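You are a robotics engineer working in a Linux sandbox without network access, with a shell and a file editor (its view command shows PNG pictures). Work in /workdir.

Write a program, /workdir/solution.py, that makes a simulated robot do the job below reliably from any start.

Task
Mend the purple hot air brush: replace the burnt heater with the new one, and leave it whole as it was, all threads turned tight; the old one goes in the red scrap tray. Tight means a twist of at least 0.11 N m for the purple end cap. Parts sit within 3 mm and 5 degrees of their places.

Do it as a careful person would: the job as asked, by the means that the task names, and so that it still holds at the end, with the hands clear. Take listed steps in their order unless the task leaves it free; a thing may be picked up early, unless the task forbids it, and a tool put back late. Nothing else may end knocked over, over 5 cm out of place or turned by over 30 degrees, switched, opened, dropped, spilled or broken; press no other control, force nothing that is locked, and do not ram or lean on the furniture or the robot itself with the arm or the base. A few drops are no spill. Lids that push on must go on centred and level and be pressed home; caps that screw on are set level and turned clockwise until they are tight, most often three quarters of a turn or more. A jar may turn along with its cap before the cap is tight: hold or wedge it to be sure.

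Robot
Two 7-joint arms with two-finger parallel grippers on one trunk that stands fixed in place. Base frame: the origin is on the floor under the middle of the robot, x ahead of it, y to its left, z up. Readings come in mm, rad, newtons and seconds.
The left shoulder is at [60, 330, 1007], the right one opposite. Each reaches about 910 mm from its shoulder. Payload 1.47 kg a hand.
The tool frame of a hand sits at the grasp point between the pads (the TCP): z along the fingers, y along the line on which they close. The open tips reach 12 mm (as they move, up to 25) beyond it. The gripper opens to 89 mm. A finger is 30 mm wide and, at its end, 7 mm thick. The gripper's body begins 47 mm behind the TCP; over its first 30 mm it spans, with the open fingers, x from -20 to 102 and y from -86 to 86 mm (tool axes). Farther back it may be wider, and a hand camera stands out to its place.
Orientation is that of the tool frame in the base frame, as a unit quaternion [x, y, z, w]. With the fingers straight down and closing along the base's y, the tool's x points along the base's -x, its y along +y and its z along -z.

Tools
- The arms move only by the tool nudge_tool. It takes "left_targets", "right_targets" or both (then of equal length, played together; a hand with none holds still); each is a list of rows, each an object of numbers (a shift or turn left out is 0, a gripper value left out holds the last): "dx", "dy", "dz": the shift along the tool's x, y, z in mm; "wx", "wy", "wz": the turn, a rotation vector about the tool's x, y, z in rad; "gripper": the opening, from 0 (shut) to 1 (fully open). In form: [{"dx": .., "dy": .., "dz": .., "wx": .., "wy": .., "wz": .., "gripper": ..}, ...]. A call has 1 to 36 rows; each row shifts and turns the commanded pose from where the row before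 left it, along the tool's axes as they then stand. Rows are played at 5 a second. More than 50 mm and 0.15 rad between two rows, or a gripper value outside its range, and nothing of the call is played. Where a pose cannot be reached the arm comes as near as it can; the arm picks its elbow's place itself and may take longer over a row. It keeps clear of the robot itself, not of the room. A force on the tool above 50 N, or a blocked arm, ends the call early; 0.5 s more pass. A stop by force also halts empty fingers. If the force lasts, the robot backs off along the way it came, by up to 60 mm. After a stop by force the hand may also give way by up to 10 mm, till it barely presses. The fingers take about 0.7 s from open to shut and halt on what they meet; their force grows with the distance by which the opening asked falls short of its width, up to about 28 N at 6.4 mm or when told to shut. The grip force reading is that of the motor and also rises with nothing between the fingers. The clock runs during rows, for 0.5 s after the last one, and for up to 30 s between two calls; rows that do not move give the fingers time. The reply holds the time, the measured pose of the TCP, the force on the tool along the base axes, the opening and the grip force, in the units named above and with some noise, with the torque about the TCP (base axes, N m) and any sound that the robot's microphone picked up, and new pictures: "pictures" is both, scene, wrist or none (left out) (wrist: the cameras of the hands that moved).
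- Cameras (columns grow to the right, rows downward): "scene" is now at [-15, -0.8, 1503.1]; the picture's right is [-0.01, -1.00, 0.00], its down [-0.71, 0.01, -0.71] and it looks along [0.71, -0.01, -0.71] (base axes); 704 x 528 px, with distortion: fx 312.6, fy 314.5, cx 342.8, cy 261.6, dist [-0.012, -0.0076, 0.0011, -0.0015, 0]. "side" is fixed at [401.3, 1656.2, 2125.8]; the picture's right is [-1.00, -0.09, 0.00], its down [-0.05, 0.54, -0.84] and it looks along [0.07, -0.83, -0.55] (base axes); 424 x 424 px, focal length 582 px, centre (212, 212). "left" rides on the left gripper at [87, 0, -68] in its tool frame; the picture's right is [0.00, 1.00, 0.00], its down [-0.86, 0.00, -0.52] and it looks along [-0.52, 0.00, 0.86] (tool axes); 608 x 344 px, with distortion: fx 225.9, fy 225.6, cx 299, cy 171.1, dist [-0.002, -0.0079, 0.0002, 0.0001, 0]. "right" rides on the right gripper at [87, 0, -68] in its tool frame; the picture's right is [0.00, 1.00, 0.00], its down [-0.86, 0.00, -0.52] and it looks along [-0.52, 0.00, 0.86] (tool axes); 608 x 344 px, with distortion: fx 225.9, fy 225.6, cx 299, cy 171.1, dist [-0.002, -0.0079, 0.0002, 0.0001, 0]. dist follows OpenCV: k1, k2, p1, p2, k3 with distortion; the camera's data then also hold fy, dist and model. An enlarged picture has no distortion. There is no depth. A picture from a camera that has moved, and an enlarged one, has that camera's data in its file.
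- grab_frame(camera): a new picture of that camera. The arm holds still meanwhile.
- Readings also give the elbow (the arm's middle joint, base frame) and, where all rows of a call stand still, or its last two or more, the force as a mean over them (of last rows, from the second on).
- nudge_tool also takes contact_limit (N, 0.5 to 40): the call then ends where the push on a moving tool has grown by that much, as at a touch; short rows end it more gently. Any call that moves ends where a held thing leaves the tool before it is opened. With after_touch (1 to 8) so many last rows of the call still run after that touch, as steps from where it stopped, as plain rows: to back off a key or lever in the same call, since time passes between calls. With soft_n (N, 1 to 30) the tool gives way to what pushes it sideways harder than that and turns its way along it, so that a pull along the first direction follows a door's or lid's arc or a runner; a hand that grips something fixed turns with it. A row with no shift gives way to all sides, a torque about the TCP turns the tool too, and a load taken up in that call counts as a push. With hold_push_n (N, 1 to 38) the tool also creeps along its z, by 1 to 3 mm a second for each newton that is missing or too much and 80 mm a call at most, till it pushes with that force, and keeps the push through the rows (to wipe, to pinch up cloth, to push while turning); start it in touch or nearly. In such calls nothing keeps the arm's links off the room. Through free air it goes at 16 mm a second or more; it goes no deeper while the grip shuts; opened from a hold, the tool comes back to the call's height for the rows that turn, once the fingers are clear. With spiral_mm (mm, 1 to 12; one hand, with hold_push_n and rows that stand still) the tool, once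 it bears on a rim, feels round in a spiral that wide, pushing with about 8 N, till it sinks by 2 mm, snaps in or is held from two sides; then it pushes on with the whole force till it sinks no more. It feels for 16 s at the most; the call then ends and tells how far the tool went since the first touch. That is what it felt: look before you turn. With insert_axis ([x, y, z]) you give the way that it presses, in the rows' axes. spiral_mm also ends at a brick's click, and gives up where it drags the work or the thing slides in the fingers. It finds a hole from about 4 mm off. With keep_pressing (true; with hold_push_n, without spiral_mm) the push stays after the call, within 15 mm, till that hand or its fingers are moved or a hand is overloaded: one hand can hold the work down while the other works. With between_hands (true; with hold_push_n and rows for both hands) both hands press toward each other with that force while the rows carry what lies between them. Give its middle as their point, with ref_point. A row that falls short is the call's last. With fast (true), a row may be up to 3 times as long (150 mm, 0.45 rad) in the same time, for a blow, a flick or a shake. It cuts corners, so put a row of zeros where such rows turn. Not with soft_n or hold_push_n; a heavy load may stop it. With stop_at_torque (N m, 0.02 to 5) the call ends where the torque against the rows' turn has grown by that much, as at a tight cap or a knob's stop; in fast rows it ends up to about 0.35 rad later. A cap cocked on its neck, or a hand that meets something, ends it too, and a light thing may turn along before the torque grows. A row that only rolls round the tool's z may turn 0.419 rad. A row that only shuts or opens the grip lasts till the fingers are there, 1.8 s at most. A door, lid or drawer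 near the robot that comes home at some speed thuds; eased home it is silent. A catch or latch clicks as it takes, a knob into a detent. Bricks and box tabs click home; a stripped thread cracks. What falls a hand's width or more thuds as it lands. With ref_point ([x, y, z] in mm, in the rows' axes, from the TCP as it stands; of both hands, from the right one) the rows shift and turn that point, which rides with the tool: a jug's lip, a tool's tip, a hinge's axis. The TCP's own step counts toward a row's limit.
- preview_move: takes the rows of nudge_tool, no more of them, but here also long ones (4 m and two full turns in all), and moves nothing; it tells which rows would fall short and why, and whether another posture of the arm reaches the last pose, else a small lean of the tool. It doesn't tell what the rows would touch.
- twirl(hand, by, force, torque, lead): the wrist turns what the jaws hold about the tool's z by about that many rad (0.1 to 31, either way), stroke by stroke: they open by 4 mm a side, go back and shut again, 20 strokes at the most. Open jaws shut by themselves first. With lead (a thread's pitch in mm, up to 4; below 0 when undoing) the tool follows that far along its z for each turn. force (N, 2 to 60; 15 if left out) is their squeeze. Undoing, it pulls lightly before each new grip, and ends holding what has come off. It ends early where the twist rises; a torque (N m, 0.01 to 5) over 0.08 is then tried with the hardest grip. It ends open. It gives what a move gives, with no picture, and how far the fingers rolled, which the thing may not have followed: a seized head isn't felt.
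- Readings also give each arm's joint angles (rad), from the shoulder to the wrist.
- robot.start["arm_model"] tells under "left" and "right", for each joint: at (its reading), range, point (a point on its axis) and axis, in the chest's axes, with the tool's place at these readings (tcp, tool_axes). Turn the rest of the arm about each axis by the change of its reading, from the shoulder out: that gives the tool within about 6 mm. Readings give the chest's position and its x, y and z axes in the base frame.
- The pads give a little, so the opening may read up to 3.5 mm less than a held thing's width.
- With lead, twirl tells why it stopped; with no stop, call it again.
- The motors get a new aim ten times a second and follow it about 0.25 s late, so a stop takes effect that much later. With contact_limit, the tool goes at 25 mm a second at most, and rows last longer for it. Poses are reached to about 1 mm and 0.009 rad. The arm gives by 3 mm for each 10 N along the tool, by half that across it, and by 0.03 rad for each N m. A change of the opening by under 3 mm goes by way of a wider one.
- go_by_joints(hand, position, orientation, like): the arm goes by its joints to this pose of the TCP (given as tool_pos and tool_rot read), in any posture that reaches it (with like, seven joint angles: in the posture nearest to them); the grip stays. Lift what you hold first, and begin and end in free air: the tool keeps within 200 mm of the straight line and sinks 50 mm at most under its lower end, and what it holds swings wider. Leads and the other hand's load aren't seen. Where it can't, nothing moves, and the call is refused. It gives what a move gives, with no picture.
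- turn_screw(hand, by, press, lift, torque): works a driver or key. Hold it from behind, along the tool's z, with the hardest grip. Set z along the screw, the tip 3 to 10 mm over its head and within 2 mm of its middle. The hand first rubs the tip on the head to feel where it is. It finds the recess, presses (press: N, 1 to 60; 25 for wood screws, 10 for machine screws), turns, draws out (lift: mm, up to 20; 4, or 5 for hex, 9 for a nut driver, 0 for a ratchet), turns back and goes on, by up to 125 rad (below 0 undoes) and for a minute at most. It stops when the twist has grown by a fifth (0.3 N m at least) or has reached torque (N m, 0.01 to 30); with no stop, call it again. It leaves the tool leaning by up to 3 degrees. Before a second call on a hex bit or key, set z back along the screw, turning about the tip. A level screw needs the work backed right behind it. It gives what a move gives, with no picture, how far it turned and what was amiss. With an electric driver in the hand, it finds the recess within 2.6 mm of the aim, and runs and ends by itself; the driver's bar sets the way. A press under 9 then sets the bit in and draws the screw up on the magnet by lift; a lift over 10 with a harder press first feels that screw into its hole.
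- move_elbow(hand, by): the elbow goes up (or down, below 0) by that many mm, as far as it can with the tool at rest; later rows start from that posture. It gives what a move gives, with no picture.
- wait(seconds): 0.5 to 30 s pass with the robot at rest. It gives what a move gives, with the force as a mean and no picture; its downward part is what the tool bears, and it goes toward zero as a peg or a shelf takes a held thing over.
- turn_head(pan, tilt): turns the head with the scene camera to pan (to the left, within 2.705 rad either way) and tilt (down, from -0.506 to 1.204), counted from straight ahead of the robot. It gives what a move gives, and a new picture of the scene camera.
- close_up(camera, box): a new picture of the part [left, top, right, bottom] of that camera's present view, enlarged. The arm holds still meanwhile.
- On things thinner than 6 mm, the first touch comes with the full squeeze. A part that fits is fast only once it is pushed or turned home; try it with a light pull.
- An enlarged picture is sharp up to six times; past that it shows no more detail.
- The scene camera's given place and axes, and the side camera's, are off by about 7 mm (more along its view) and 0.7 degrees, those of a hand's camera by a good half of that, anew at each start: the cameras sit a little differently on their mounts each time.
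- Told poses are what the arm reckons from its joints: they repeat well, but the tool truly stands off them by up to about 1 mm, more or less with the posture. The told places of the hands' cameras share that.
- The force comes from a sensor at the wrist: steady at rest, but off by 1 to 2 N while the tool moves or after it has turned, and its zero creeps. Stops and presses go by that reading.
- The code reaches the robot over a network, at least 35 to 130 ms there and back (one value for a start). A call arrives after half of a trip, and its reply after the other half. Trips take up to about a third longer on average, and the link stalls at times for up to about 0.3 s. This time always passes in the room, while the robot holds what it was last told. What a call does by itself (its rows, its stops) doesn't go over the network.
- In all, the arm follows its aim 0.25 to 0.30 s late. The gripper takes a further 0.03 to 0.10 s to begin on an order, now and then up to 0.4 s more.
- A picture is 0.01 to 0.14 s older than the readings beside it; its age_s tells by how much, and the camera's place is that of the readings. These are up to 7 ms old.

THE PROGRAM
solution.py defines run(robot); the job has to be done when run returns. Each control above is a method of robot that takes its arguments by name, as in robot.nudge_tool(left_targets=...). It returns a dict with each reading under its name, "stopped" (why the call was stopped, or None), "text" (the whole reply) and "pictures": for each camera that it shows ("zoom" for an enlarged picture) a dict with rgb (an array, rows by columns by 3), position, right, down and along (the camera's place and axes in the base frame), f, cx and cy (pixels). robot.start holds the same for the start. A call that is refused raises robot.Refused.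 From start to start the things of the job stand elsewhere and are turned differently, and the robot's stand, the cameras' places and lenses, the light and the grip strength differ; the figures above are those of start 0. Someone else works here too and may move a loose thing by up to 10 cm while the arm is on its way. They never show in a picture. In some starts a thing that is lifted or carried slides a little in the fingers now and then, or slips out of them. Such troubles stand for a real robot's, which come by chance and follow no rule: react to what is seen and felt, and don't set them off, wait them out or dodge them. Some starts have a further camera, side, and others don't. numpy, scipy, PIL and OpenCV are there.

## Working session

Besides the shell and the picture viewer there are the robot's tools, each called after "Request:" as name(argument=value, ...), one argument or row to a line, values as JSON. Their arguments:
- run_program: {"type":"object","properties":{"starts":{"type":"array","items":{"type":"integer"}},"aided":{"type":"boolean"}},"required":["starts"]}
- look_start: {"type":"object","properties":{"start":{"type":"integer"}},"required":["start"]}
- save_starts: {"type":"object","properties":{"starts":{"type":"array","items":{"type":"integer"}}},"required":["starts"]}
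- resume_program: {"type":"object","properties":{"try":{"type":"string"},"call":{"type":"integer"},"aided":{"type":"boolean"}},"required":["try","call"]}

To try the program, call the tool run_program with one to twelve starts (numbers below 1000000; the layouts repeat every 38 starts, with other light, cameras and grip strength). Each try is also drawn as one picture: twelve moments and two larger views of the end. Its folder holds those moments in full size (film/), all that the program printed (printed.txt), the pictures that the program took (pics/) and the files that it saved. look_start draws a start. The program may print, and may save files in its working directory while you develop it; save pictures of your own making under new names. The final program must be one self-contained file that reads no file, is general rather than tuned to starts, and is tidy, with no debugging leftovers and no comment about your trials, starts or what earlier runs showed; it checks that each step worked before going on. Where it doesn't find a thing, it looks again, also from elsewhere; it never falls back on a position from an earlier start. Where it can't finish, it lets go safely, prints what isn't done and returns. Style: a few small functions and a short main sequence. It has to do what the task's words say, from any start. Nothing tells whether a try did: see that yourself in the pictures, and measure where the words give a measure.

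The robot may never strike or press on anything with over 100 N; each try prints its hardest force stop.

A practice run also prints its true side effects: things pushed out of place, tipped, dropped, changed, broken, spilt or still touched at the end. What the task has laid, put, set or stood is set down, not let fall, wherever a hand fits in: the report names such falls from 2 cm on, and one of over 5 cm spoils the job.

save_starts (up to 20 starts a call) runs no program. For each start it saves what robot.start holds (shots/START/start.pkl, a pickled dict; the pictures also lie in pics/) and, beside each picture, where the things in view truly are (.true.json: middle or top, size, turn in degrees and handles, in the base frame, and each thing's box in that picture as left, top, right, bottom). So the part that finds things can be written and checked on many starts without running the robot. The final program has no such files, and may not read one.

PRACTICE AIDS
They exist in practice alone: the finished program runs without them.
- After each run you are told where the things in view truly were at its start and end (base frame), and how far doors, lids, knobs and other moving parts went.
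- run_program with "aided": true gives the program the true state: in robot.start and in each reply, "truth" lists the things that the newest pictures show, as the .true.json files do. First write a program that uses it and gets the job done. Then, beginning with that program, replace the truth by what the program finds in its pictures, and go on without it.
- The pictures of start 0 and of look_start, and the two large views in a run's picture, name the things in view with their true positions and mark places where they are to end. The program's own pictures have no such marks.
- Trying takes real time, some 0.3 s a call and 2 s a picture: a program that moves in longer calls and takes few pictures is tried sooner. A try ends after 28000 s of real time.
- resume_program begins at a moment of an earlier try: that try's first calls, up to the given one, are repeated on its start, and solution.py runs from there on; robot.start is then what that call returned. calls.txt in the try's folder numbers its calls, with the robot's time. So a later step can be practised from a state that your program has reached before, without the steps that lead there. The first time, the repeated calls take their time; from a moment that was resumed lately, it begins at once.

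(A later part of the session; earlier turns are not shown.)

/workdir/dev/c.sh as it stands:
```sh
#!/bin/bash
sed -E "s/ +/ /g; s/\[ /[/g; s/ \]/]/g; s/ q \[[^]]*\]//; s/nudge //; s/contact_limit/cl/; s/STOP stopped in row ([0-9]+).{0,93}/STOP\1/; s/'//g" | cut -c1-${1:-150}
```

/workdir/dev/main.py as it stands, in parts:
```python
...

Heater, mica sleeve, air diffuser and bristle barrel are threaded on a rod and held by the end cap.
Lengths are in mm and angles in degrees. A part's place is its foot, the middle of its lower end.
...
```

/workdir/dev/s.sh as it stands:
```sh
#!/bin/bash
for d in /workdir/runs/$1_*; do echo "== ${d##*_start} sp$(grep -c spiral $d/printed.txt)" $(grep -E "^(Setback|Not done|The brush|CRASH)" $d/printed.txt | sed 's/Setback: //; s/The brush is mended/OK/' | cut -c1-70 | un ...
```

```bash
cd /workdir/dev; ./s.sh 032 | sed 's/air diffuser/D/g; s/end cap/C/g'
```

```text
== 304 sp0 X D ([667, 254, 769], 180)|-> ([536, -138, 769], 0)|X D ([695, 70, 769], 180)|the D cannot be stood up.|the D does not lie where it seemed to.|-> ([535, -138, 769], 0)|X D ([574, -75, 769], 180)|2 the D cannot be stood up.|the D does not lie where it seemed to.|2 the D cannot be stood up.|-> ([537, -139, 769], 0)|X D ([587, -28, 769], 0)|-> ([587, -28, 769], 0)|X D ([579, 175, 769], 0)|-> ([579, 175, 769], 0)|
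== 305 sp0 the D is not where it should be.|the D slipped out of the fingers.|the left hand was stopped on its way.|the D slipped out of the fingers.|the D does not lie where it seemed to.|the D cannot be brought to its place in this grip.|the D is not where it should be.|the left hand fell short.|
== 306 sp0 X D ([620, 152, 769], 180)|the D does not lie where it seemed to.|-> ([572, -148, 769], 0)|X D ([616, 276, 769], 180)|8 the D does not lie where it seemed to.|-> ([616, 276, 769], 180)|
== 307 sp0 X D ([593, 205, 769], 180)|2 the right hand was stopped on its way.|2 the fingers missed the D.|4 the D does not lie where it seemed to.|-> ([610, 222, 769], 180)|
== 308 sp0 X D ([514, 271, 8], 180)|-> ([514, 271, 8], 180)|the D slipped out of the fingers.|5 the D does not lie where it seemed to.|there is no room for the hand.|the D does not lie where it seemed to.|
== 309 sp0 there is no room for the hand.|X C ([646, 147, 774], 180)|8 no hand can get at the fallen C.|-> ([646, 147, 774], 180)|
== 310 sp0 X C ([640, 117, 774], 180)|-> ([529, 272, 774], 0)|X C ([592, 287, 774], 0)|-> ([592, 287, 774], 0)|X C ([571, 142, 774], 0)|-> ([571, 142, 774], 0)|X C ([412, 226, 762], 180)|-> ([529, 272, 774], 0)|X C ([656, 115, 779], 90)|the C slipped out of the fingers.|-> ([555, 254, 774], 0)|
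== 311 sp0 X D ([595, 195, 769], 0)|-> ([595, 195, 769], 0)|X D ([702, 192, 775], 90)|the left hand was stopped on its way.|-> ([525, -126, 769], 0)|X D ([465, 185, 763], 90)|8 the D does not lie where it seemed to.|-> ([465, 185, 763], 90)|
== 312 sp0 X C ([496, 276, 779], 90)|-> ([538, 227, 774], 0)|X C ([523, 47, 779], 90)|8 the C does not lie where it seemed to.|-> ([523, 47, 779], 90)|
== 313 sp0 X D ([724, 86, 769], 180)|4 the D does not lie where it seemed to.|-> ([613, 276, 775], 90)|2 the left hand fell short.|the D slipped out of the fingers.|4 the D does not lie where it seemed to.|the D cannot be stood up.|
== 314 sp0 X D ([539, 125, 769], 180)|8 the D does not lie where it seemed to.|-> ([539, 125, 769], 180)|
== 315 sp0 the C is not where it should be.|there is no room for the hand.|X C ([783, 180, 779], 90)|the C does not lie where it seemed to.|6 no hand can get at the fallen C.|the C does not lie where it seemed to.|-> ([783, 180, 779], 90)|
```

```bash
cd /workdir; f=runs/032_start305/printed.txt; n=$(grep -n "Setback" $f | head -1 | cut -d: -f1); sed -n "$((n-28)),$((n+62))p" $f | dev/c.sh 170
```

```text
 r lift True
S[232.8] set_down []
 m[233.7] l n1 [621.1 139.2 1032.5 -18.8 -0.1] F [0.4 0.6 0.4] Tz 0.0 w 25.1 
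 m[236.4] l n3 [682.5 193.9 1015.2 -10.2 -0.1] F [0.2 0. 0.4] Tz 0.0 w 25.1 
 m[237.8] l n4 [668. 283.1 894.6 -33.8 0.] F [0.3 0.1 0.] Tz 0.0 w 25.1 
 f26 air diffuser l[34] k2 [667.1 284. 867.5] d [-0.5 0.7 0.] lean 0.0 s 0.60 err [0.1 1. -1.] tilt 0 yaw -105.0
 f27 air diffuser l[34] k4 [667. 284. 867.8] d [-0.5 0.7 0.3] lean 1.2 s 0.61 err [0.2 0.9 -0.7] tilt 0 yaw -105.0
 m[238.8] l n1 [669. 282.8 893.6 -33.8 -0.1] F [0.2 -0.3 -0.1] Tz 0.01 w 25.1 
 m[244.4] l n25 {cl: 5} [669.3 282.8 796.3 -33.8 0.2] F [0. 0. -0.3] Tz -0.01 w 25.1 
 m[246.7] l n17 {cl: 3.5} [669.4 283. 787.9 -33.8 0.2] F [0.2 0.4 0.] Tz 0.01 w 25.1 STOP9i 
 m[247.8] l n1 [669.4 283. 787.8 -33.8 0.2] F [0.2 0.3 0.] Tz 0.01 w 41.6 
 m[250.0] l n8 [669.4 282.7 892.9 -33.8 0.3] F [0.1 0.2 0.1] Tz 0.01 w 41.6 
 f28 air diffuser l[35] k2 [668.9 283.5 762.] d [1.3 -0.1 0.] lean 0.0 s 0.49 err [-0.1 0.5 0.5] tilt 0 yaw -105.0
 m[253.3] l n12 [320.3 428.7 1120. -0.1 9.9] F [-0.4 0.7 -0.1] Tz -0.01 w 41.6 
 m[254.2] l go_by n0 [320.1 430.4 1119.7 -0.3 9.8] F [-0.1 0.4 0.4] Tz -0.01 w 41.6 
 m[255.2] l n1 {cl: 15} [319.9 430.2 1120. 0.5 10.4] F [0.1 -0.3 -0.4] Tz 0.01 w 41.6 
 m[256.4] l n1 [320. 430.1 1119.9 0.4 10.4] F [0.3 -0.5 -0.3] Tz 0.01 w 79.7 
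 m[259.6] l n12 [621.7 139.7 1049.5 -78.6 -0.] F [-0.2 -0.3 -0.6] Tz 0.01 w 79.7 
 m[263.9] l n18 [621.4 139.9 1050.8 41.4 0.1] F [0.1 -0.1 -0.1] Tz 0.01 w 79.7 
 m[264.7] l n1 [621.5 140. 1048.2 41.3 0.1] F [0.1 -0.2 -0.4] Tz 0.01 w 79.7 
 f29 rods thread l[36, 37] k3 [621.1 139.6 977.4] d [-0. -0.4 -1.2] lean 0.0 s 0.45 
 r choose_grasp (left, array([668.9, 283.5, 792.2, -23.7, -10.]))
 m[266.2] l n1 [621.6 140.1 1048.2 41.3 0.1] F [-0.2 -0.2 -0.2] Tz 0.01 w 41.6 
 m[269.2] l n4 [683.8 223.6 976.5 26.6 -8.8] F [-0.3 0. -0.3] Tz 0.0 w 41.6 
 m[271.6] l n8 [669.4 283.6 894.2 -23.8 -9.8] F [-0.3 -0.2 -0.3] Tz 0.0 w 41.6 
 f30 air diffuser l[38] k2 [669.2 283.2 762.] d [0.2 -0.4 0.] lean 0.0 s 0.59 err [0.2 0.2 0.5] tilt 0 yaw -105.0
 m[277.6] l n26 {cl: 6} [669.3 282.7 790.6 -23.8 -9.9] F [0.1 0.1 -0.3] Tz 0.01 w 41.6 
 f31 air diffuser l[39] k2 [666.6 278.6 762.] d [-2.5 -4.5 0.] lean 0.0 s 0.05 err [46.6 41.6 0.5] tilt 0 yaw -104.0
Setback: the air diffuser is not where it should be.
 m[279.7] l n7 [669.8 282.7 893.2 -23.8 -9.9] F [-0.1 -0.1 -0.6] Tz 0.0 w 41.6 
 m[282.7] l n12 [320.2 430.2 1119.2 -0.1 10.] F [0.4 -0.1 -0.7] Tz -0.01 w 41.6 
 m[283.7] l go_by n0 [319.8 429.8 1120.3 0. 9.9] F [0. 0.2 -0.2] Tz -0.02 w 41.6 
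 m[284.5] l n1 {cl: 15} [319.9 430.3 1120.3 0. 9.9] F [-0.1 -0.1 0.] Tz 0.0 w 41.6 
S[284.5] search [air diffuser]
 m[285.7] l n1 [319.8 430.3 1119.8 0. 10.4] F [0. 0.1 0.2] Tz 0.0 w 79.7 
 m[287.6] l n6 [501.1 289.5 1056.4 4.7 35.] F [-0.2 -0.4 0.] Tz 0.03 w 79.7 
 f32 air diffuser l[41] k2 [621. 237.5 762.] d [-1.7 -0.4 0.] lean 0.0 s 0.62 err [1. 0.5 0.5] tilt 0 yaw -104.0
 f33 air diffuser l[41] k2 [620.6 237.8 777.] d [-2.1 -0.1 0.] lean 0.0 s 0.47 err [0.6 0.8 0.5] tilt 0 yaw -104.0
 m[288.9] l n1 [501.7 289.8 1057. 4.7 35.2] F [-0.2 -0.3 0.3] Tz 0.02 w 79.7 
 m[292.1] l n13 [621.4 140.2 1049.5 -78.6 -0.1] F [-0.2 0.4 0.2] Tz 0.0 w 79.7 
 m[296.4] l n18 [621.2 139.9 1049.3 41.2 -0.3] F [-0.3 0.1 0.2] Tz 0.01 w 79.7 
 f34 rods thread l[42, 43] k3 [620.7 139.3 976.7] d [-0.4 -0.2 -2.7] lean 0.0 s 0.43 
 r choose_grasp (left, array([621. , 237.5, 793.6, -18.8, 20.]))
 m[298.0] l n1 [621.2 139.9 1049.6 41.1 -0.1] F [-0.2 -0.1 0.3] Tz 0.01 w 41.6 
 m[302.2] l n7 [590.7 200.5 1009.6 -5.8 12.3] F [0.1 -0.2 0.2] Tz 0.0 w 41.6 
 m[303.6] l n4 [621.5 237.9 893.6 -18.8 20.1] F [-0.1 -0.1 0.8] Tz 0.01 w 41.6 
 f35 air diffuser l[44] k2 [620.5 237.6 762.] d [-0.5 0.2 0.] lean 0.0 s 0.51 err [0.5 0.6 0.5] tilt 0 yaw -104.0
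 m[304.6] l n1 {cl: 6} [621.1 238.2 893.2 -18.7 20.1] F [0. -0.2 0.] Tz 0.01 w 41.6 
 m[310.2] l n25 {cl: 6} [619.8 238.3 794.3 -18.8 20.1] F [-0.2 -0.2 0.3] Tz 0.01 w 41.6 
 f36 air diffuser l[45] k2 [621. 237.4 762.] d [0.5 -0.2 0.] lean 0.0 s 0.49 err [1. 0.4 0.5] tilt 0 yaw -104.0
 m[311.2] l n1 {cl: 6} [619.8 238.4 793.8 -18.7 20.] F [-0.1 0.1 -0.1] Tz -0.01 w 41.6 
 m[312.4] l n1 [619.8 238.3 794. -18.8 20.1] F [0. 0. -0.2] Tz 0.0 w 26.5 
 m[314.0] l n5 {cl: 12} [620.3 238. 801.8 -18.7 20.] F [-0.2 0. 0.] Tz 0.0 w 26.5 
 m[314.8] l n1 {cl: 12} [620.3 238. 801.5 -18.7 20.] F [0. 0. -0.2] Tz 0.0 w 26.5 
 r lift True
 m[316.9] l n7 [620.1 238.2 900.6 -18.7 19.8] F [0.1 -0.1 -0.2] Tz 0.0 w 26.5 
 m[320.6] l n7 [738. 200.4 989.7 -39.6 60.3] F [-0.3 0.4 -0.2] Tz -0.01 w 0.0 [heard: thud]
Setback: the air diffuser slipped out of the fingers.
 m[321.4] l n13 [737.1 203.1 991. -39.3 60.7] F [-1.4 1.3 0.7] Tz 0.01 w 0.0 STOP2
Setback: the left hand was stopped on its way.
 m[324.8] l n13 [322.8 429.7 1122.7 -0.5 9.8] F [-0.1 0.3 -0.1] Tz 0.0 w 0.0 
 m[325.6] l n1 [320.2 429.5 1120.2 -0. 9.6] F [0.3 0.3 0.2] Tz 0.01 w 0.0 
 m[327.1] l go_by n0 [319.8 430.3 1120. -0.1 10.] F [-0.1 0.5 -0.1] Tz 0.0 w 0.0 
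 m[327.9] l n1 {cl: 15} [320.7 430. 1119.7 0. 10.1] F [-0.1 0.1 -0.1] Tz -0.01 w 0.0 
S[327.9] search [air diffuser]
 m[329.3] l n1 [320.3 429.9 1119.8 0. 10.1] F [-0.1 0. 0.1] Tz -0.01 w 79.9 
 m[331.9] l n9 [440.6 138.6 1057.4 3.5 34.9] F [0.1 0.1 -0.3] Tz -0.01 w 79.9 
 m[333.0] l n1 [440.6 138.9 1057.6 3.5 34.9] F [0.2 -0.2 -0.4] Tz 0.01 w 79.9 
 m[335.2] l n8 [601.4 370.2 1056.5 4.2 34.9] F [-0.3 -0.4 0.1] Tz 0.04 w 79.9 
 f37 air diffuser l[48] k2 [783.7 168.7 762.] d [1. -3.1 0.] lean 0.0 s 0.29 err [2.7 -2.3 0.5] tilt 180 yaw -161.0
 f38 air diffuser l[48] k2 [781.5 171.9 777.] d [-1.2 0. 0.] lean 0.0 s 0.49 err [0.5 0.9 0.5] tilt 180 yaw -161.0
 f39 air diffuser l[49] k2 [783.7 169. 762.] d [1. -0.9 0.] lean 0.0 s 0.30 err [2.7 -2. 0.5] tilt 180 yaw -161.0
 f40 air diffuser l[49] k2 [781.6 171.9 777.] d [-1.1 2. 0.] lean 0.0 s 0.46 err [0.6 0.9 0.5] tilt 180 yaw -161.0
S[335.2] stand_up [air diffuser]
 m[338.2] l n8 [320.1 429.6 1119.5 0. 10.1] F [0. -0.2 -0.5] Tz -0.01 w 79.9 
 m[339.2] l go_by n0 [320.1 429.9 1119.9 0.1 9.9] F [0.5 -0.2 0.3] Tz -0.01 w 79.9 
 m[340.0] l n1 {cl: 15} [320. 430.3 1120. 0.1 9.9] F [0. -0.1 0.] Tz 0.0 w 79.9 
 r free_spot (array([666.7, 283.3, 762.]), [725.0, -80.0, 766.0])
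 r free_spot (array([578.7, -84.7, 762.]), [725.0, -80.0, 766.0])
 m[341.1] l n1 [320. 430.3 1120. 0.1 9.9] F [0. -0.2 0.] Tz 0.0 w 79.9 
 m[344.9] l n15 [781.3 170.4 880.1 -52.7 39.8] F [-0.1 0. -0.7] Tz -0.02 w 79.9 
 m[349.3] l n13 [765.7 181.5 899.5 36.3 31.2] F [0. 0.2 0.6] Tz 0.01 w 79.9 
 m[350.5] l n2 [781.7 171.5 879.5 47.7 25.] F [0.2 0. 0.1] Tz 0.01 w 79.9 
 f41 air diffuser l[52, 53] k2 [782.2 171. 777.] d [0.7 -0.9 0.] lean 0.0 s 0.55 err [1.2 -0. 0.5] tilt 180 yaw -161.0
 f42 air diffuser l[52, 53] k2 [782.2 171. 762.] d [0.7 -0.9 0.] lean 0.0 s 0.31 err [1.2 -0. 0.5] tilt 180 yaw -161.0
 r choose_righting (left, array([772.7, 154.5, 789.5, 60. , 60.]), array([578.7, -84.7, 762.]), -30)
 m[353.1] l n1 [781.8 171.6 880. 47.6 24.9] F [-0.3 -0.2 -0.1] Tz 0.01 w 42.1 
 m[353.9] l n1 [782. 171.6 883.6 47.7 25.] F [-0.2 -0.1 -0.5] Tz 0.0 w 42.1 
 m[355.9] l n6 [772.7 154.2 888.6 59.7 60.1] F [-0.3 -0.6 -0.2] Tz 0.03 w 42.1 
 m[361.1] l n23 {cl: 6} [773. 154.9 798.3 59.6 60.] F [0.2 0.1 -0.2] Tz 0.02 w 42.1 
 m[363.8] l n11 {cl: 3.5} [773.1 154.8 787.1 59.6 60.1] F [-0.4 0.5 1.4] Tz -0.01 w 42.1 STOP11 
```

View /workdir/runs/032_start305/film.png

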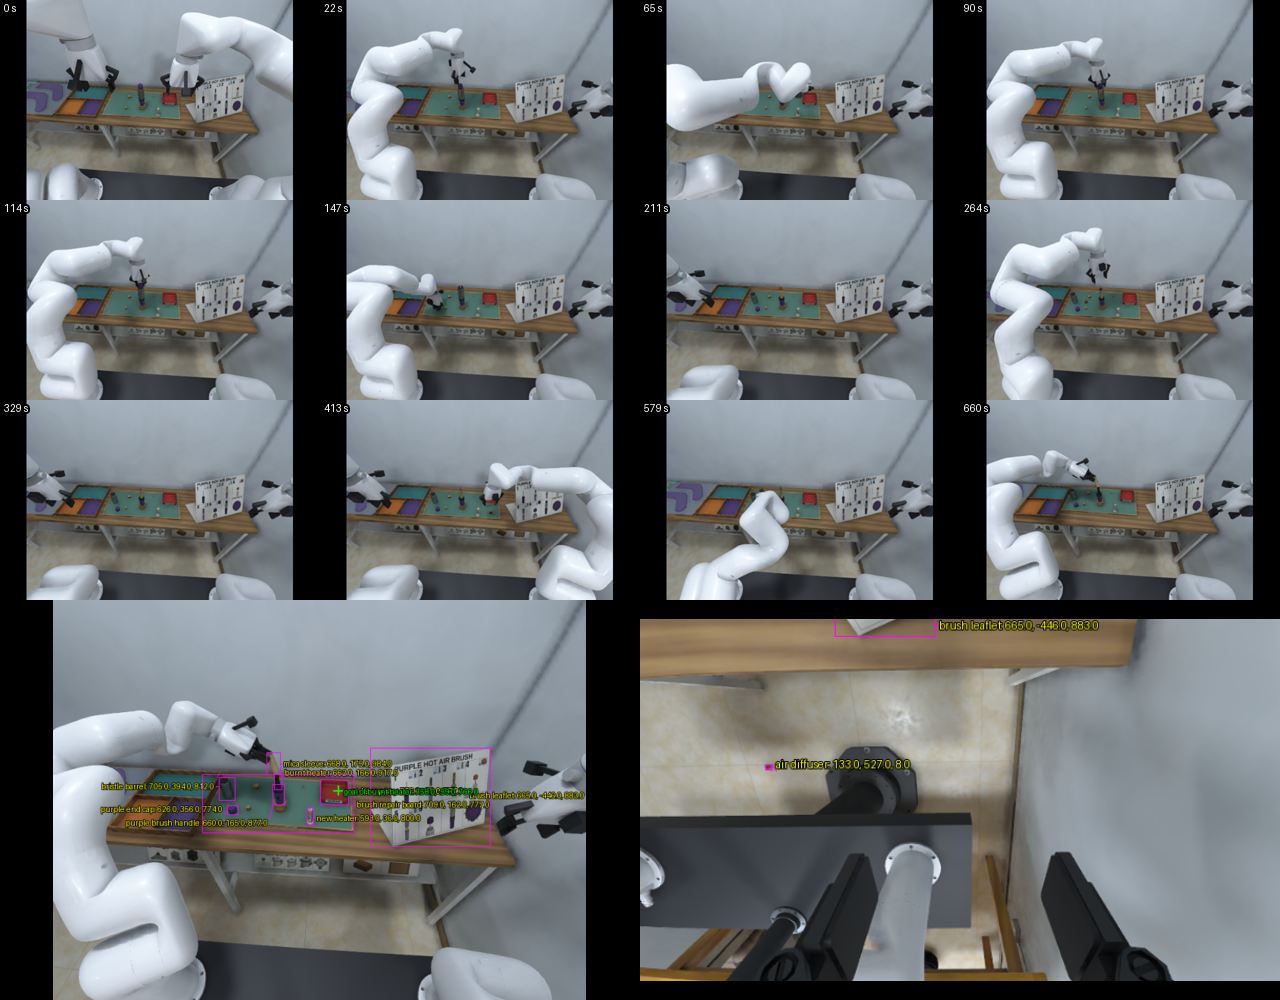

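```bash
cd /workdir; f=runs/032_start305/printed.txt; n=$(grep -n "f42 " $f | head -1 | cut -d: -f1); sed -n "$((n+7)),\$p" $f | grep -E "^ f|^ r|^S|Setback|heard|STOP" | dev/c.sh 170 | head -70
```

```text
 m[387.6] l n11 {cl: 3.5} [556.8 -88.6 793.5 -169.1 -29.9] F [0.1 -0.4 0.4] Tz 0.02 w 25.7 STOP6i 
 f43 air diffuser r[54, 55] k4 [569.5 -88.6 772.4] d [-0. -2.6 -2.3] lean 1.7 s 0.38 err [-0.2 1. -2.6] tilt 90 yaw -78.0
 f44 air diffuser r[54, 55] k4 [583.8 -86.4 774.9] d [-0.4 -3.2 0.2] lean 1.4 s 0.27 err [-0.6 0.4 -0.1] tilt 90 yaw -78.0
 r choose_righting (left, array([573.1, -87.8, 786.4, -167.4, 0.]), array([666.7, 283.3, 762.]), 0)
 m[447.0] l n11 {cl: 3.5} [573. -86.9 786.1 -167.3 -0.] F [-0.2 1.1 1.1] Tz -0.01 w 41.3 STOP8i 
 m[465.0] l n26 {cl: 6} [669.6 286. 838.4 45.8 -0.2] F [-0.4 0.2 0.1] Tz 0.0 w 0.0 STOP17
Setback: the air diffuser slipped out of the fingers.
S[471.7] search [air diffuser]
 f45 air diffuser l[57] k2 [650.7 304.1 762.] d [0. -1.8 0.] lean 0.0 s 0.29 err [3.7 6.1 -5.5] tilt 90 yaw 134.0
 f46 air diffuser l[57] k2 [649.5 300. 777.] d [-1.2 -5.9 0.] lean 0.0 s 0.33 err [2.5 2. -5.5] tilt 90 yaw 134.0
 f47 air diffuser l[59] k2 [649. 298.6 762.] d [-1.7 -3.3 0.] lean 0.0 s 0.25 err [2. 0.6 -5.5] tilt 90 yaw 134.0
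 f48 air diffuser l[59] k2 [649.7 299.3 777.] d [-1. -2.6 0.] lean 0.0 s 0.25 err [2.7 1.3 -5.5] tilt 90 yaw 134.0
 f49 air diffuser l[61] k2 [651.2 302. 762.] d [0.5 0.1 0.] lean 0.0 s 0.29 err [4.2 4. -5.5] tilt 90 yaw 134.0
 f50 air diffuser l[61] k2 [649.1 299.9 777.] d [-1.6 -2. 0.] lean 0.0 s 0.38 err [2.1 1.9 -5.5] tilt 90 yaw 134.0
S[482.9] stand_up [air diffuser]
 r free_spot (array([682.7, 251.3, 762.]), [725.0, -80.0, 766.0])
 r free_spot (array([578.7, -84.7, 762.]), [725.0, -80.0, 766.0])
 f51 air diffuser l[64, 65] k2 [649. 299.3 777.] d [-0.1 -0.6 0.] lean 0.0 s 0.19 err [2. 1.3 -5.5] tilt 90 yaw 134.0
 f52 air diffuser l[64, 65] k2 [647.2 297.7 762.] d [-1.8 -2.2 0.] lean 0.0 s 0.17 err [0.2 -0.3 -5.5] tilt 90 yaw 134.0
Setback: the air diffuser does not lie where it seemed to.
S[506.1] search [air diffuser]
 f53 air diffuser l[67] k2 [649.1 299.2 762.] d [2.4 -0.7 0.] lean 0.0 s 0.21 err [2.1 1.2 -5.5] tilt 90 yaw 134.0
 f54 air diffuser l[67] k2 [651. 300.7 777.] d [4.3 0.9 0.] lean 0.0 s 0.25 err [4. 2.7 -5.5] tilt 90 yaw 134.0
 f55 air diffuser l[69] k2 [650.9 304.1 762.] d [0.2 0.2 0.] lean 0.0 s 0.29 err [3.9 6.1 -5.5] tilt 90 yaw 134.0
 f56 air diffuser l[69] k2 [649.6 300.1 777.] d [-1.1 -3.8 0.] lean 0.0 s 0.34 err [2.6 2.1 -5.5] tilt 90 yaw 134.0
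 f57 air diffuser l[71] k2 [649.3 298.6 762.] d [-1.4 -3.3 0.] lean 0.0 s 0.24 err [2.3 0.6 -5.5] tilt 90 yaw 134.0
 f58 air diffuser l[71] k2 [649.9 299.3 777.] d [-0.8 -2.5 0.] lean 0.0 s 0.25 err [2.9 1.3 -5.5] tilt 90 yaw 134.0
 f59 air diffuser l[73] k2 [651.5 302.3 762.] d [0.8 0.4 0.] lean 0.0 s 0.28 err [4.5 4.3 -5.5] tilt 90 yaw 134.0
 f60 air diffuser l[73] k2 [649.4 300. 777.] d [-1.3 -1.9 0.] lean 0.0 s 0.37 err [2.4 2. -5.5] tilt 90 yaw 134.0
 f61 rods thread l[74, 75] k3 [620.3 139.3 976.9] d [-0.4 -0. -1.8] lean 0.0 s 0.44 
 f62 air diffuser l[74, 75] k3 [619.7 141.5 948.7] d [-0.6 2.1 -14.1] lean 0.0 s 0.17 
S[528.4] search [air diffuser]
 f63 air diffuser l[77] k4 [642.6 288.7 744.3] d [-0.1 -5.2 -30.7] lean 2.6 s 0.37 err [1.2 -4.3 -30.7] tilt 90 yaw 134.0
 f64 air diffuser l[77] k4 [653.9 301.6 766.5] d [-0.3 -2. -8.5] lean 1.9 s 0.39 err [1.3 -1.4 -8.5] tilt 90 yaw 134.0
 f65 air diffuser l[78] k4 [642.3 289.5 746.7] d [-0.4 -4.4 -28.3] lean 4.7 s 0.36 err [0.8 -3.3 -28.3] tilt 90 yaw 134.0
 f66 air diffuser l[78] k4 [653.9 301.8 767.3] d [1.1 -3.2 -7.7] lean 6.1 s 0.38 err [1.3 -1.2 -7.7] tilt 90 yaw 134.0
 f67 air diffuser l[79] k4 [653.4 302.5 769.1] d [0.7 -3.4 -5.9] lean 1.3 s 0.36 err [1.1 -0.9 -5.9] tilt 90 yaw 134.0
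 f68 air diffuser l[79] k4 [644.5 286.8 744.2] d [2.6 -8.6 -30.8] lean 0.1 s 0.38 err [2.9 -6. -30.8] tilt 90 yaw 134.0
 f69 air diffuser l[80] k4 [653.5 302.9 772.2] d [0.8 -3. -2.8] lean 8.1 s 0.38 err [1.1 -0.3 -2.8] tilt 90 yaw 134.0
 f70 air diffuser l[80] k4 [645.5 286.5 751.8] d [2. -7.6 -23.2] lean 8.9 s 0.35 err [3.9 -6.4 -23.2] tilt 90 yaw 134.0
S[532.6] stand_up [air diffuser]
 r free_spot (array([682.3, 251.3, 762.]), [725.0, -80.0, 766.0])
 r free_spot (array([578.3, -84.7, 762.]), [725.0, -80.0, 766.0])
 f71 air diffuser l[83, 84] k4 [653.6 303.4 774.8] d [-0.3 1.8 8.4] lean 1.3 s 0.40 err [1.1 0.3 -0.2] tilt 90 yaw 134.0
 f72 air diffuser l[83, 84] k4 [642.7 293.8 774.2] d [0. 2.3 7.7] lean 0.4 s 0.28 err [1.3 0.8 -0.8] tilt 90 yaw 134.0
 r choose_righting (left, array([641.2, 291.8, 790.4, 43.1, 55.]), array([682.3, 251.3, 762.]), -35)
 m[573.9] l n11 {cl: 3.5} [641.3 292.4 788.1 43. 54.8] F [-0.5 0.1 0.8] Tz -0.05 w 42.1 STOP10 
S[575.9] set_down []
Setback: the air diffuser cannot be brought to its place in this grip.
 r lift True
 r free_spot (array([450.3, 331.3, 762.]), [725.0, -80.0, 766.0])
S[579.4] set_down []
 f73 air diffuser l[86] k2 [451.7 333.6 875.8] d [0.6 1.8 -0.] lean 0.0 s 0.48 err [0.6 1.6 0.3] tilt 0 yaw -163.0
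 f74 air diffuser l[86] k4 [450.6 331. 875.3] d [-0.5 -0.7 -0.5] lean 0.1 s 0.54 err [-0.4 -0.9 -0.2] tilt 0 yaw -163.0
 m[593.9] l n17 {cl: 3.5} [454.8 344.8 779.5 70.9 -35.] F [0.1 -0.1 0.3] Tz 0.0 w 26.5 STOP7i 
 m[594.9] l n1 [454.6 344.9 779.5 71.1 -35.1] F [0.3 -0.1 0.1] Tz -0.03 w 42.4 [heard: thud, thud]
 f75 air diffuser l[87] k2 [451.3 345. 762.] d [0.9 13.7 0.] lean 0.0 s 0.07 
Setback: the air diffuser is not where it should be.
S[604.5] search [air diffuser]
 f76 air diffuser l[90] k2 [727.2 473.2 762.] d [2.5 -0.7 0.] lean 0.0 s 0.09 
 f77 air diffuser l[90] k2 [734.9 479.3 750.] d [4.2 -0.2 0.] lean 0.0 s 0.08 
 f78 air diffuser l[90] k2 [720.9 480. 777.] d [-3.8 6.1 0.] lean 0.0 s 0.09 
 f79 air diffuser l[90] k2 [725.6 485.6 765.] d [-5. 6.1 0.] lean 0.0 s 0.08 
 f80 rods thread l[93, 94] k3 [620.8 140.1 978.] d [0.5 0.7 -0.8] lean 0.0 s 0.42 
 f81 air diffuser l[93, 94] k3 [620.6 140.2 940.7] d [-0.2 0.2 -23.4] lean 0.0 s 0.31 
 f82 rods thread l[95, 96] k3 [620.8 139.9 978.1] d [0. -0.2 -1.9] lean 0.0 s 0.45 
 r choose_grasp (left, array([620.6, 140. , 968.7, -108.7, 0.]))
 r lift True
Setback: the left hand fell short.
```

```bash
cd /workdir; for s in 306 314 312 311; do echo == $s; f=runs/032_start$s/printed.txt; n=$(grep -n "Setback: X" $f | tail -1 | cut -d: -f1); sed -n "$n,\$p" $f | grep -E "^ f|choose|Setback" | dev/c.sh 150 | sed 's/air diffuser/D/; s/ d \[[^]]*\]//' | head -16; done
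```

```text
== 306
Setback: X D ([616, 276, 769], 180)
 f68 D l[80] k2 [615.6 275.7 762.] lean 0.0 s 0.39 err [-0.4 -0.3 0.5] tilt 180 yaw -17.0
 f69 D l[80] k2 [615.7 276.5 777.] lean 0.0 s 0.59 err [-0.3 0.5 0.5] tilt 180 yaw -17.0
 f70 D l[81] k2 [615.5 275.7 762.] lean 0.0 s 0.41 err [-0.5 -0.3 0.5] tilt 180 yaw -17.0
 f71 D l[81] k2 [615.6 276.5 777.] lean 0.0 s 0.60 err [-0.4 0.5 0.5] tilt 180 yaw -17.0
 f72 D l[84, 85] k2 [613.6 277.2 777.] lean 0.0 s 0.08 
 f73 D l[84, 85] k2 [612.9 277. 762.] lean 0.0 s 0.08 
Setback: the D does not lie where it seemed to.
 f74 D l[87] k2 [617.2 279.4 762.] lean 0.0 s 0.25 err [1.2 3.4 0.5] tilt 180 yaw -17.0
 f75 D l[87] k2 [616.1 275.2 777.] lean 0.0 s 0.46 err [0.1 -0.8 0.5] tilt 180 yaw -17.0
 f76 D l[88] k2 [617.4 278.8 762.] lean 0.0 s 0.27 err [1.4 2.8 0.5] tilt 180 yaw -17.0
 f77 D l[88] k2 [616.1 275.1 777.] lean 0.0 s 0.46 err [0.1 -0.9 0.5] tilt 180 yaw -17.0
 f78 D l[91, 92] k2 [619.7 280.1 777.] lean 0.0 s 0.09 
 f79 D l[91, 92] k2 [619.8 280. 762.] lean 0.0 s 0.07 
Setback: the D does not lie where it seemed to.
 f80 D l[94] k2 [616.7 276.3 762.] lean 0.0 s 0.37 err [0.7 0.3 0.5] tilt 180 yaw -17.0
== 314
Setback: X D ([539, 125, 769], 180)
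 f53 D l[60] k2 [541. 124.1 762.] lean 0.0 s 0.31 err [2. -0.9 0.5] tilt 180 yaw -17.0
 f54 D l[60] k2 [539.9 125.7 777.] lean 0.0 s 0.46 err [0.9 0.7 0.5] tilt 180 yaw -17.0
 f55 D l[61] k2 [540.9 124.2 762.] lean 0.0 s 0.31 err [1.9 -0.8 0.5] tilt 180 yaw -17.0
 f56 D l[61] k2 [539.3 125.7 777.] lean 0.0 s 0.46 err [0.3 0.7 0.5] tilt 180 yaw -17.0
 f57 D l[64, 65] k2 [539.8 125.7 777.] lean 0.0 s 0.16 err [0.8 0.7 0.5] tilt 180 yaw -17.0
 f58 D l[64, 65] k2 [540.3 126.9 762.] lean 0.0 s 0.13 err [1.3 1.9 0.5] tilt 180 yaw -17.0
Setback: the D does not lie where it seemed to.
 f59 D l[67] k2 [541.3 126.9 762.] lean 0.0 s 0.26 err [2.3 1.9 0.5] tilt 180 yaw -17.0
 f60 D l[67] k2 [538.3 126.6 777.] lean 0.0 s 0.38 err [-0.7 1.6 0.5] tilt 180 yaw -17.0
 f61 D l[68] k2 [541.2 127.1 762.] lean 0.0 s 0.25 err [2.2 2.1 0.5] tilt 180 yaw -17.0
 f62 D l[68] k2 [538.3 126.6 777.] lean 0.0 s 0.37 err [-0.7 1.6 0.5] tilt 180 yaw -17.0
 f63 D l[71, 72] k2 [539. 125.2 777.] lean 0.0 s 0.35 err [-0. 0.2 0.5] tilt 180 yaw -17.0
 f64 D l[71, 72] k2 [537.4 125. 762.] lean 0.0 s 0.19 err [-1.6 -0. 0.5] tilt 180 yaw -17.0
Setback: the D does not lie where it seemed to.
 f65 D l[74] k2 [540.3 122.6 762.] lean 0.0 s 0.29 err [1.3 -2.4 0.5] tilt 180 yaw -17.0
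== 312
Setback: X end cap ([523, 47, 779], 90)
 f57 end cap l[62] k2 [527.8 45.6 762.] lean 0.0 s 0.16 err [4.8 -1.4 -4.5] tilt 90 yaw -12.0
 f58 end cap l[62] k2 [522.9 47.5 787.] lean 0.0 s 0.18 err [-0.1 0.5 -4.5] tilt 90 yaw -12.0
 f59 end cap l[63] k2 [526.9 45.7 762.] lean 0.0 s 0.15 err [3.9 -1.3 -4.5] tilt 90 yaw -12.0
 f60 end cap l[63] k2 [523. 47.6 787.] lean 0.0 s 0.17 err [0. 0.6 -4.5] tilt 90 yaw -12.0
 f61 end cap l[65] k2 [528. 40.8 762.] lean 0.0 s 0.23 err [5. -6.2 -4.5] tilt 90 yaw -12.0
 f62 end cap l[65] k2 [525.4 44.3 787.] lean 0.0 s 0.26 err [2.4 -2.7 -4.5] tilt 90 yaw -12.0
 f63 end cap l[66] k2 [524.3 40.6 762.] lean 0.0 s 0.23 err [1.3 -6.4 -4.5] tilt 90 yaw -12.0
 f64 end cap l[66] k2 [525.1 43.8 787.] lean 0.0 s 0.27 err [2.1 -3.2 -4.5] tilt 90 yaw -12.0
 f65 end cap l[67] k2 [527.8 40.4 762.] lean 0.0 s 0.23 err [4.8 -6.6 -4.5] tilt 90 yaw -12.0
 f66 end cap l[67] k2 [528. 40.6 787.] lean 0.0 s 0.18 err [5. -6.4 -4.5] tilt 90 yaw -12.0
 f67 end cap l[68] k2 [524.3 40.7 762.] lean 0.0 s 0.25 err [1.3 -6.3 -4.5] tilt 90 yaw -12.0
 f68 end cap l[68] k2 [525. 43.9 787.] lean 0.0 s 0.28 err [2. -3.1 -4.5] tilt 90 yaw -12.0
 f69 end cap l[70] k2 [523.3 46.6 762.] lean 0.0 s 0.18 err [0.3 -0.4 -4.5] tilt 90 yaw -12.0
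 f70 end cap l[70] k2 [523.1 45.1 787.] lean 0.0 s 0.20 err [0.1 -1.9 -4.5] tilt 90 yaw -12.0
 f71 end cap l[71] k2 [523.4 46.5 762.] lean 0.0 s 0.18 err [0.4 -0.5 -4.5] tilt 90 yaw -12.0
== 311
Setback: X D ([465, 185, 763], 90)
 f118 D l[113] k2 [464.4 175.9 762.] lean 0.0 s 0.18 err [-0.6 -9.1 6.5] tilt 90 yaw 90.0
 f119 D l[113] k2 [468.5 176.3 750.] lean 0.0 s 0.17 err [3.5 -8.7 -5.5] tilt 90 yaw 90.0
 f120 D l[113] k2 [464.7 173.4 777.] lean 0.0 s 0.19 err [-0.3 -11.6 6.5] tilt 90 yaw 90.0
 f121 D l[113] k2 [461. 180. 765.] lean 0.0 s 0.18 err [-4. -5. -5.5] tilt 90 yaw 90.0
 f122 D l[115] k2 [469.7 184.3 762.] lean 0.0 s 0.19 err [4.7 -0.7 6.5] tilt 90 yaw 90.0
 f123 D l[115] k2 [464.8 182.6 750.] lean 0.0 s 0.18 err [-0.2 -2.4 -5.5] tilt 90 yaw 90.0
 f124 D l[115] k2 [470. 184.8 777.] lean 0.0 s 0.19 err [5. -0.2 6.5] tilt 90 yaw 90.0
 f125 D l[115] k2 [462.2 183.2 765.] lean 0.0 s 0.22 err [-2.8 -1.8 -5.5] tilt 90 yaw 90.0
 f126 D l[117] k2 [465.9 177.6 762.] lean 0.0 s 0.16 err [0.9 -7.4 6.5] tilt 90 yaw 90.0
 f127 D l[117] k2 [467.5 180.1 750.] lean 0.0 s 0.17 err [2.5 -4.9 -5.5] tilt 90 yaw 90.0
 f128 D l[117] k2 [461.8 177.5 777.] lean 0.0 s 0.20 err [-3.2 -7.5 6.5] tilt 90 yaw 90.0
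 f129 D l[117] k2 [463. 179.8 765.] lean 0.0 s 0.20 err [-2. -5.2 -5.5] tilt 90 yaw 90.0
 f130 rods thread l[119, 120] k3 [570.1 89.6 978.1] lean 0.0 s 0.47 
 f131 D l[119, 120] k3 [570.2 89. 954.7] lean 0.0 s 0.17 err [105.2 -96. 199.2] tilt 90 yaw 90.0
 f132 D l[122] k4 [451.2 416.8 766.6] lean 3.3 s 0.42 
```

```bash
cd /workdir; for s in 312 311; do echo == $s; f=runs/032_start$s/printed.txt; n=$(grep -n "Setback: X" $f | tail -1 | cut -d: -f1); sed -n "$n,\$p" $f | grep -E "k4|choose|Setback" | dev/c.sh 150 | sed 's/air diffuser/D/; s/ d \[[^]]*\]//; s/ lean [0-9.]*//' | head -18; done; echo == 304;  f=runs/032_start304/printed.txt; n=$(grep -n "Setback: X" $f | sed -n 2p | cut -d: -f1); sed -n "$n,\$p" $f | grep -E ", [0-9]+\] k|choose|Setback|heard" | dev/c.sh 150 | sed 's/air diffuser/D/; s/ d \[[^]]*\]//; s/ lean [0-9.]*//; s/array//g' | head -24
```

```text
== 312
Setback: X end cap ([523, 47, 779], 90)
 f79 end cap l[78] k4 [522.7 34.3 775.4] s 0.42 err [2.2 -0.5 -3.6] tilt 90 yaw -12.0
 f80 end cap l[78] k4 [528.5 58.4 773.6] s 0.35 err [2.9 -0.8 -5.4] tilt 90 yaw -12.0
 f81 end cap l[79] k4 [522.5 34.3 775.8] s 0.41 err [2. -0.5 -3.2] tilt 90 yaw -12.0
 f82 end cap l[79] k4 [528.1 58.4 775.1] s 0.35 err [2.5 -0.9 -3.9] tilt 90 yaw -12.0
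 f83 end cap l[80] k4 [523. 34.3 774.7] s 0.41 err [2.5 -0.5 -4.3] tilt 90 yaw -12.0
 f84 end cap l[80] k4 [527.6 58.3 776.2] s 0.35 err [2. -0.9 -2.8] tilt 90 yaw -12.0
 f85 end cap l[81] k4 [527.1 58.4 777.9] s 0.36 err [1.7 -0.9 -1.1] tilt 90 yaw -12.0
 f86 end cap l[81] k4 [523. 34.3 775.1] s 0.42 err [2.5 -0.5 -3.9] tilt 90 yaw -12.0
 f87 end cap l[84, 85] k4 [545.4 36.5 769.3] s 0.16 err [19.9 1.7 -9.7] tilt 90 yaw -12.0
 f88 end cap l[84, 85] k4 [534.8 59.6 757.2] s 0.16 err [13.6 0.2 -21.8] tilt 90 yaw -12.0
Setback: the end cap does not lie where it seemed to.
 f111 end cap l[103] k4 [522.9 33.2 778.5] s 0.44 err [2.4 -1.6 -0.5] tilt 90 yaw -12.0
 f112 end cap l[103] k4 [532.7 61.8 788.4] s 0.21 err [5.7 2.9 9.4] tilt 90 yaw -12.0
 f113 end cap l[104] k4 [523.1 33.6 779.2] s 0.44 err [2.6 -1.1 0.2] tilt 90 yaw -12.0
 f114 end cap l[104] k4 [526.6 51. 777.9] s 0.26 err [1.1 -8.3 -1.1] tilt 90 yaw -12.0
 f115 end cap l[105] k4 [522.9 33.5 779.] s 0.45 err [2.5 -1.3 0.] tilt 90 yaw -12.0
 f116 end cap l[105] k4 [533.7 64.8 792.2] s 0.21 err [7.4 5.7 13.2] tilt 90 yaw -12.0
== 311
Setback: X D ([465, 185, 763], 90)
 f132 D l[122] k4 [451.2 416.8 766.6] s 0.42 
 f133 D l[122] k4 [466.2 416.9 771.] s 0.37 
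 f134 D l[123] k4 [466.6 412.4 774.9] s 0.51 
 f135 D l[123] k4 [451.7 410.8 771.9] s 0.42 
 f136 D l[124] k4 [481.9 188.6 760.] s 0.26 err [9.4 3.3 -3.] tilt 90 yaw 90.0
 f137 D l[124] k4 [472.5 216.9 729.3] s 0.42 err [15. 32.1 -33.7] tilt 90 yaw 90.0
 f138 D l[125] k4 [450.9 421. 763.2] s 0.42 
 f139 D l[125] k4 [466. 421.1 766.8] s 0.50 
 f140 D l[128, 129] k4 [456.6 415.9 767.1] s 0.10 
 f141 D l[128, 129] k4 [441.5 408.6 760.6] s 0.10 
Setback: the D does not lie where it seemed to.
 f156 D l[140] k4 [460.1 184. 767.4] s 0.45 err [2.6 -1. 4.4] tilt 90 yaw 90.0
 f157 D l[140] k4 [482.8 181.6 767.6] s 0.42 err [10.3 -3.4 4.6] tilt 90 yaw 90.0
 f158 D l[141] k4 [473.8 177. 712.7] s 0.48 err [16.3 -8. -50.3] tilt 90 yaw 90.0
 f159 D l[141] k4 [482.9 183.4 774.9] s 0.42 err [10.4 -1.6 11.9] tilt 90 yaw 90.0
 f160 D l[142] k4 [473.9 183.9 722.4] s 0.49 err [16.4 -1. -40.6] tilt 90 yaw 90.0
 f161 D l[142] k4 [482.2 177.6 676.1] s 0.49 err [9.7 -7.4 -86.9] tilt 90 yaw 90.0
== 304
Setback: X D ([695, 70, 769], 180)
 f47 D l[63, 64] k2 [694.1 69.6 777.] s 0.46 err [-0.9 -0.4 0.5] tilt 180 yaw 49.0
 f48 D l[63, 64] k2 [693.6 69.1 762.] s 0.25 err [-1.4 -0.9 0.5] tilt 180 yaw 49.0
 r choose_righting (left, ([696. , 76.9, 792.6, 75. , -20.]), ([535. , -137.7, 762.]), 70)
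 f49 D r[65, 66] k4 [529.3 -132.3 774.9] s 0.41 err [0.1 -0.3 -0.1] tilt 90 yaw -115.0
 f50 D r[65, 66] k4 [542.4 -137.8 776.9] s 0.24 err [-0.4 0.4 2.] tilt 90 yaw -115.0
 r choose_righting (left, ([532.7, -133.8, 788.8, -23.9, 0.]), ([663. , 170.3, 762.]), 0)
 f51 D l[67, 68] k4 [657. 174.5 775.7] s 0.43 err [-0.3 0.1 0.8] tilt 90 yaw -116.0
 f52 D l[67, 68] k4 [670.3 168.2 775.3] s 0.30 err [-0.5 0.3 0.4] tilt 90 yaw -116.0
 r choose_righting (left, ([660.3, 172.8, 789.7, -26.9, 0.]), ([663. , 170.3, 762.]), 0)
Setback: the D cannot be stood up.
 f59 rods thread l[76, 77] k3 [569.3 90.4 979.3] s 0.50 
 f60 D l[76, 77] k3 [568.8 90.6 955.3] s 0.17 
 f69 D l[85, 86] k4 [479.8 380. 766.] s 0.30 
 f70 D l[85, 86] k4 [464.8 381.6 771.4] s 0.30 
Setback: the D does not lie where it seemed to.
 f81 rods thread l[95, 96] k3 [569.1 90.3 978.7] s 0.49 
 f82 D l[95, 96] k3 [569.4 90.7 954.9] s 0.18 
 f91 D l[104, 105] k4 [656.2 173.1 776.2] s 0.44 err [-0.1 -0.1 1.2] tilt 90 yaw -115.0
 f92 D l[104, 105] k4 [669.5 165.5 779.9] s 0.29 err [-0.3 -1.4 4.9] tilt 90 yaw -115.0
 r choose_righting (left, ([671.5, 165.8, 790.2, -25.7, 0.]), ([623.1, 190.3, 762.]), 0)
 f93 D l[106, 107] k4 [616.5 192.6 778.4] s 0.43 err [-0.6 -1.5 3.4] tilt 90 yaw -115.0
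 f94 D l[106, 107] k4 [629. 184. 778.1] s 0.31 err [-1.8 -3.9 3.1] tilt 90 yaw -115.0
 r choose_righting (left, ([632. , 185.6, 795.9, -24.3, -20.]), ([535.1, -137.7, 762.]), 70)
```

```bash
cd /workdir; for s in 307 308; do echo == $s; f=runs/032_start$s/printed.txt; n=$(grep -n "Setback: X" $f | tail -1 | cut -d: -f1); sed -n "$n,\$p" $f | grep -E ", [0-9]+\] k|choose|Setback|heard|STOP" | dev/c.sh 150 | sed 's/air diffuser/D/; s/ d \[[^]]*\]//; s/ lean [0-9.]*//; s/array//g' | head -20; done; grep -h -B6 -m1 "Setback" runs/032_start315/printed.txt | dev/c.sh
```

```text
== 307
Setback: X D ([593, 205, 769], 180)
 f36 D l[46, 47] k2 [594. 205. 777.] s 0.44 err [1. -0. 0.5] tilt 180 yaw 135.0
 f37 D l[46, 47] k2 [592.4 204.5 762.] s 0.25 err [-0.6 -0.5 0.5] tilt 180 yaw 135.0
 r choose_righting (right, ([577.5, 195.4, 789.5, 30. , 60.]), ([578.2, -187.9, 762.]), -30)
 m[351.0] r n22 {cl: 6} [576.3 196. 803.4 30.2 60.] F [0.3 1.1 1.3] Tz 0.03 w 41.4 STOP22
Setback: the right hand was stopped on its way.
 f40 D l[52, 53] k2 [593.9 204.7 777.] s 0.47 err [0.9 -0.3 0.5] tilt 180 yaw 135.0
 f41 D l[52, 53] k2 [592.2 204.7 762.] s 0.24 err [-0.8 -0.3 0.5] tilt 180 yaw 135.0
 r choose_righting (right, ([575.5, 199.8, 789.5, 15. , 60.]), ([578.2, -187.9, 762.]), -30)
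 m[403.2] r n23 {cl: 6} [576.4 200.6 803.6 15.5 60.2] F [-0.6 1.3 0.9] Tz -0.04 w 41.4 STOP23
Setback: the right hand was stopped on its way.
 f44 D l[58, 59] k2 [593.6 204.8 777.] s 0.45 err [0.6 -0.2 0.5] tilt 180 yaw 135.0
 f45 D l[58, 59] k2 [592.4 204.4 762.] s 0.24 err [-0.6 -0.6 0.5] tilt 180 yaw 135.0
 r choose_righting (right, ([584.1, 188.3, 789.5, 60. , 60.]), ([578.2, -187.9, 762.]), -30)
 m[454.5] r n11 {cl: 3.5} [584.7 187.8 795.4 60.4 59.9] F [0.2 0.7 0.8] Tz -0.02 w 42.2 STOP5l 
Setback: the fingers missed the D.
 f48 D l[64, 65] k2 [597. 215.1 777.] s 0.46 err [1. -0.9 0.5] tilt 180 yaw 99.0
 f49 D l[64, 65] k2 [596. 214.3 762.] s 0.24 err [-0. -1.7 0.5] tilt 180 yaw 99.0
 r choose_righting (left, ([583.6, 201.7, 789.5, 45. , 60.]), ([730.2, 116.1, 762.]), -30)
 m[502.2] l n11 {cl: 3.5} [584.6 202.3 792.2 45. 59.9] F [0.2 0.5 0.3] Tz 0.02 w 41.4 STOP7i 
== 308
Setback: X D ([514, 271, 8], 180)
 f32 rods thread l[45, 46] k3 [620.6 139.6 977.9] s 0.41 
 f33 D l[45, 46] k3 [623.1 142.9 950.9] s 0.23 
Setback: -> ([514, 271, 8], 180)
 f34 rods thread l[48, 49] k3 [620.5 139.7 977.5] s 0.40 
 r choose_grasp (left, ([623. , 142.9, 982.2, -18.8, 20.]))
 m[343.5] l n6 [652.5 134.4 1024.1 -43.8 47.7] F [-0.1 -0.1 0.] Tz 0.03 w 0.0 STOP6
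Setback: the D slipped out of the fingers.
 f35 rods thread l[54, 55] k3 [624.2 139.3 977.4] s 0.40 
 f36 D l[54, 55] k3 [623.3 139.7 953.6] s 0.15 
 f53 D l[68, 69] k4 [508.4 498. 789.5] s 0.20 
 f54 D l[68, 69] k4 [492.7 492.8 778.2] s 0.23 
Setback: the D does not lie where it seemed to.
 f63 rods thread l[76, 77] k3 [624.4 139.6 978.1] s 0.40 
 f64 D l[76, 77] k3 [625.8 142.5 951.3] s 0.22 
 f73 D r[85, 86] k4 [670.7 -123. 794.8] s 0.17 
 f74 D r[85, 86] k4 [652.9 -115.6 755.2] s 0.27 
Setback: the D does not lie where it seemed to.
 f75 rods thread l[91, 92] k3 [624.5 139.7 978.1] s 0.40 
 f76 D l[91, 92] k3 [626.3 142.7 951.4] s 0.21 
 m[172.3] l n1 [678.5 312. 992.1 29.5 0.2] F [0.4 -0.2 -0.1] Tz 0.0 w 50.4 
 m[174.3] l n7 [635.2 373.1 894.8 -13.2 -0.3] F [-0.1 -0.6 -0.2] Tz 0.0 w 50.4 
 f23 end cap l[29] k2 [636.2 373.7 762.] d [0.3 0. 0.] lean 0.0 s 0.41 err [0.2 0.7 0.5] tilt 0 yaw 45.0
 m[175.2] l n1 {cl: 6} [636.2 373.5 894.7 -13.1 -0.2] F [0.2 0.4 -0.1] Tz 0.0 w 50.4 
 m[181.2] l n27 {cl: 6} [635.5 373.7 789.7 -13.1 -0.2] F [-0.2 -0.2 0.5] Tz 0.0 w 50.4 
 f24 end cap l[30] k2 [638. 379.4 762.] d [1.8 5.7 0.] lean 0.0 s 0.07 err [-62. 28.4 0.5] tilt 0 yaw 46.0
Setback: the end cap is not where it should be.
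```

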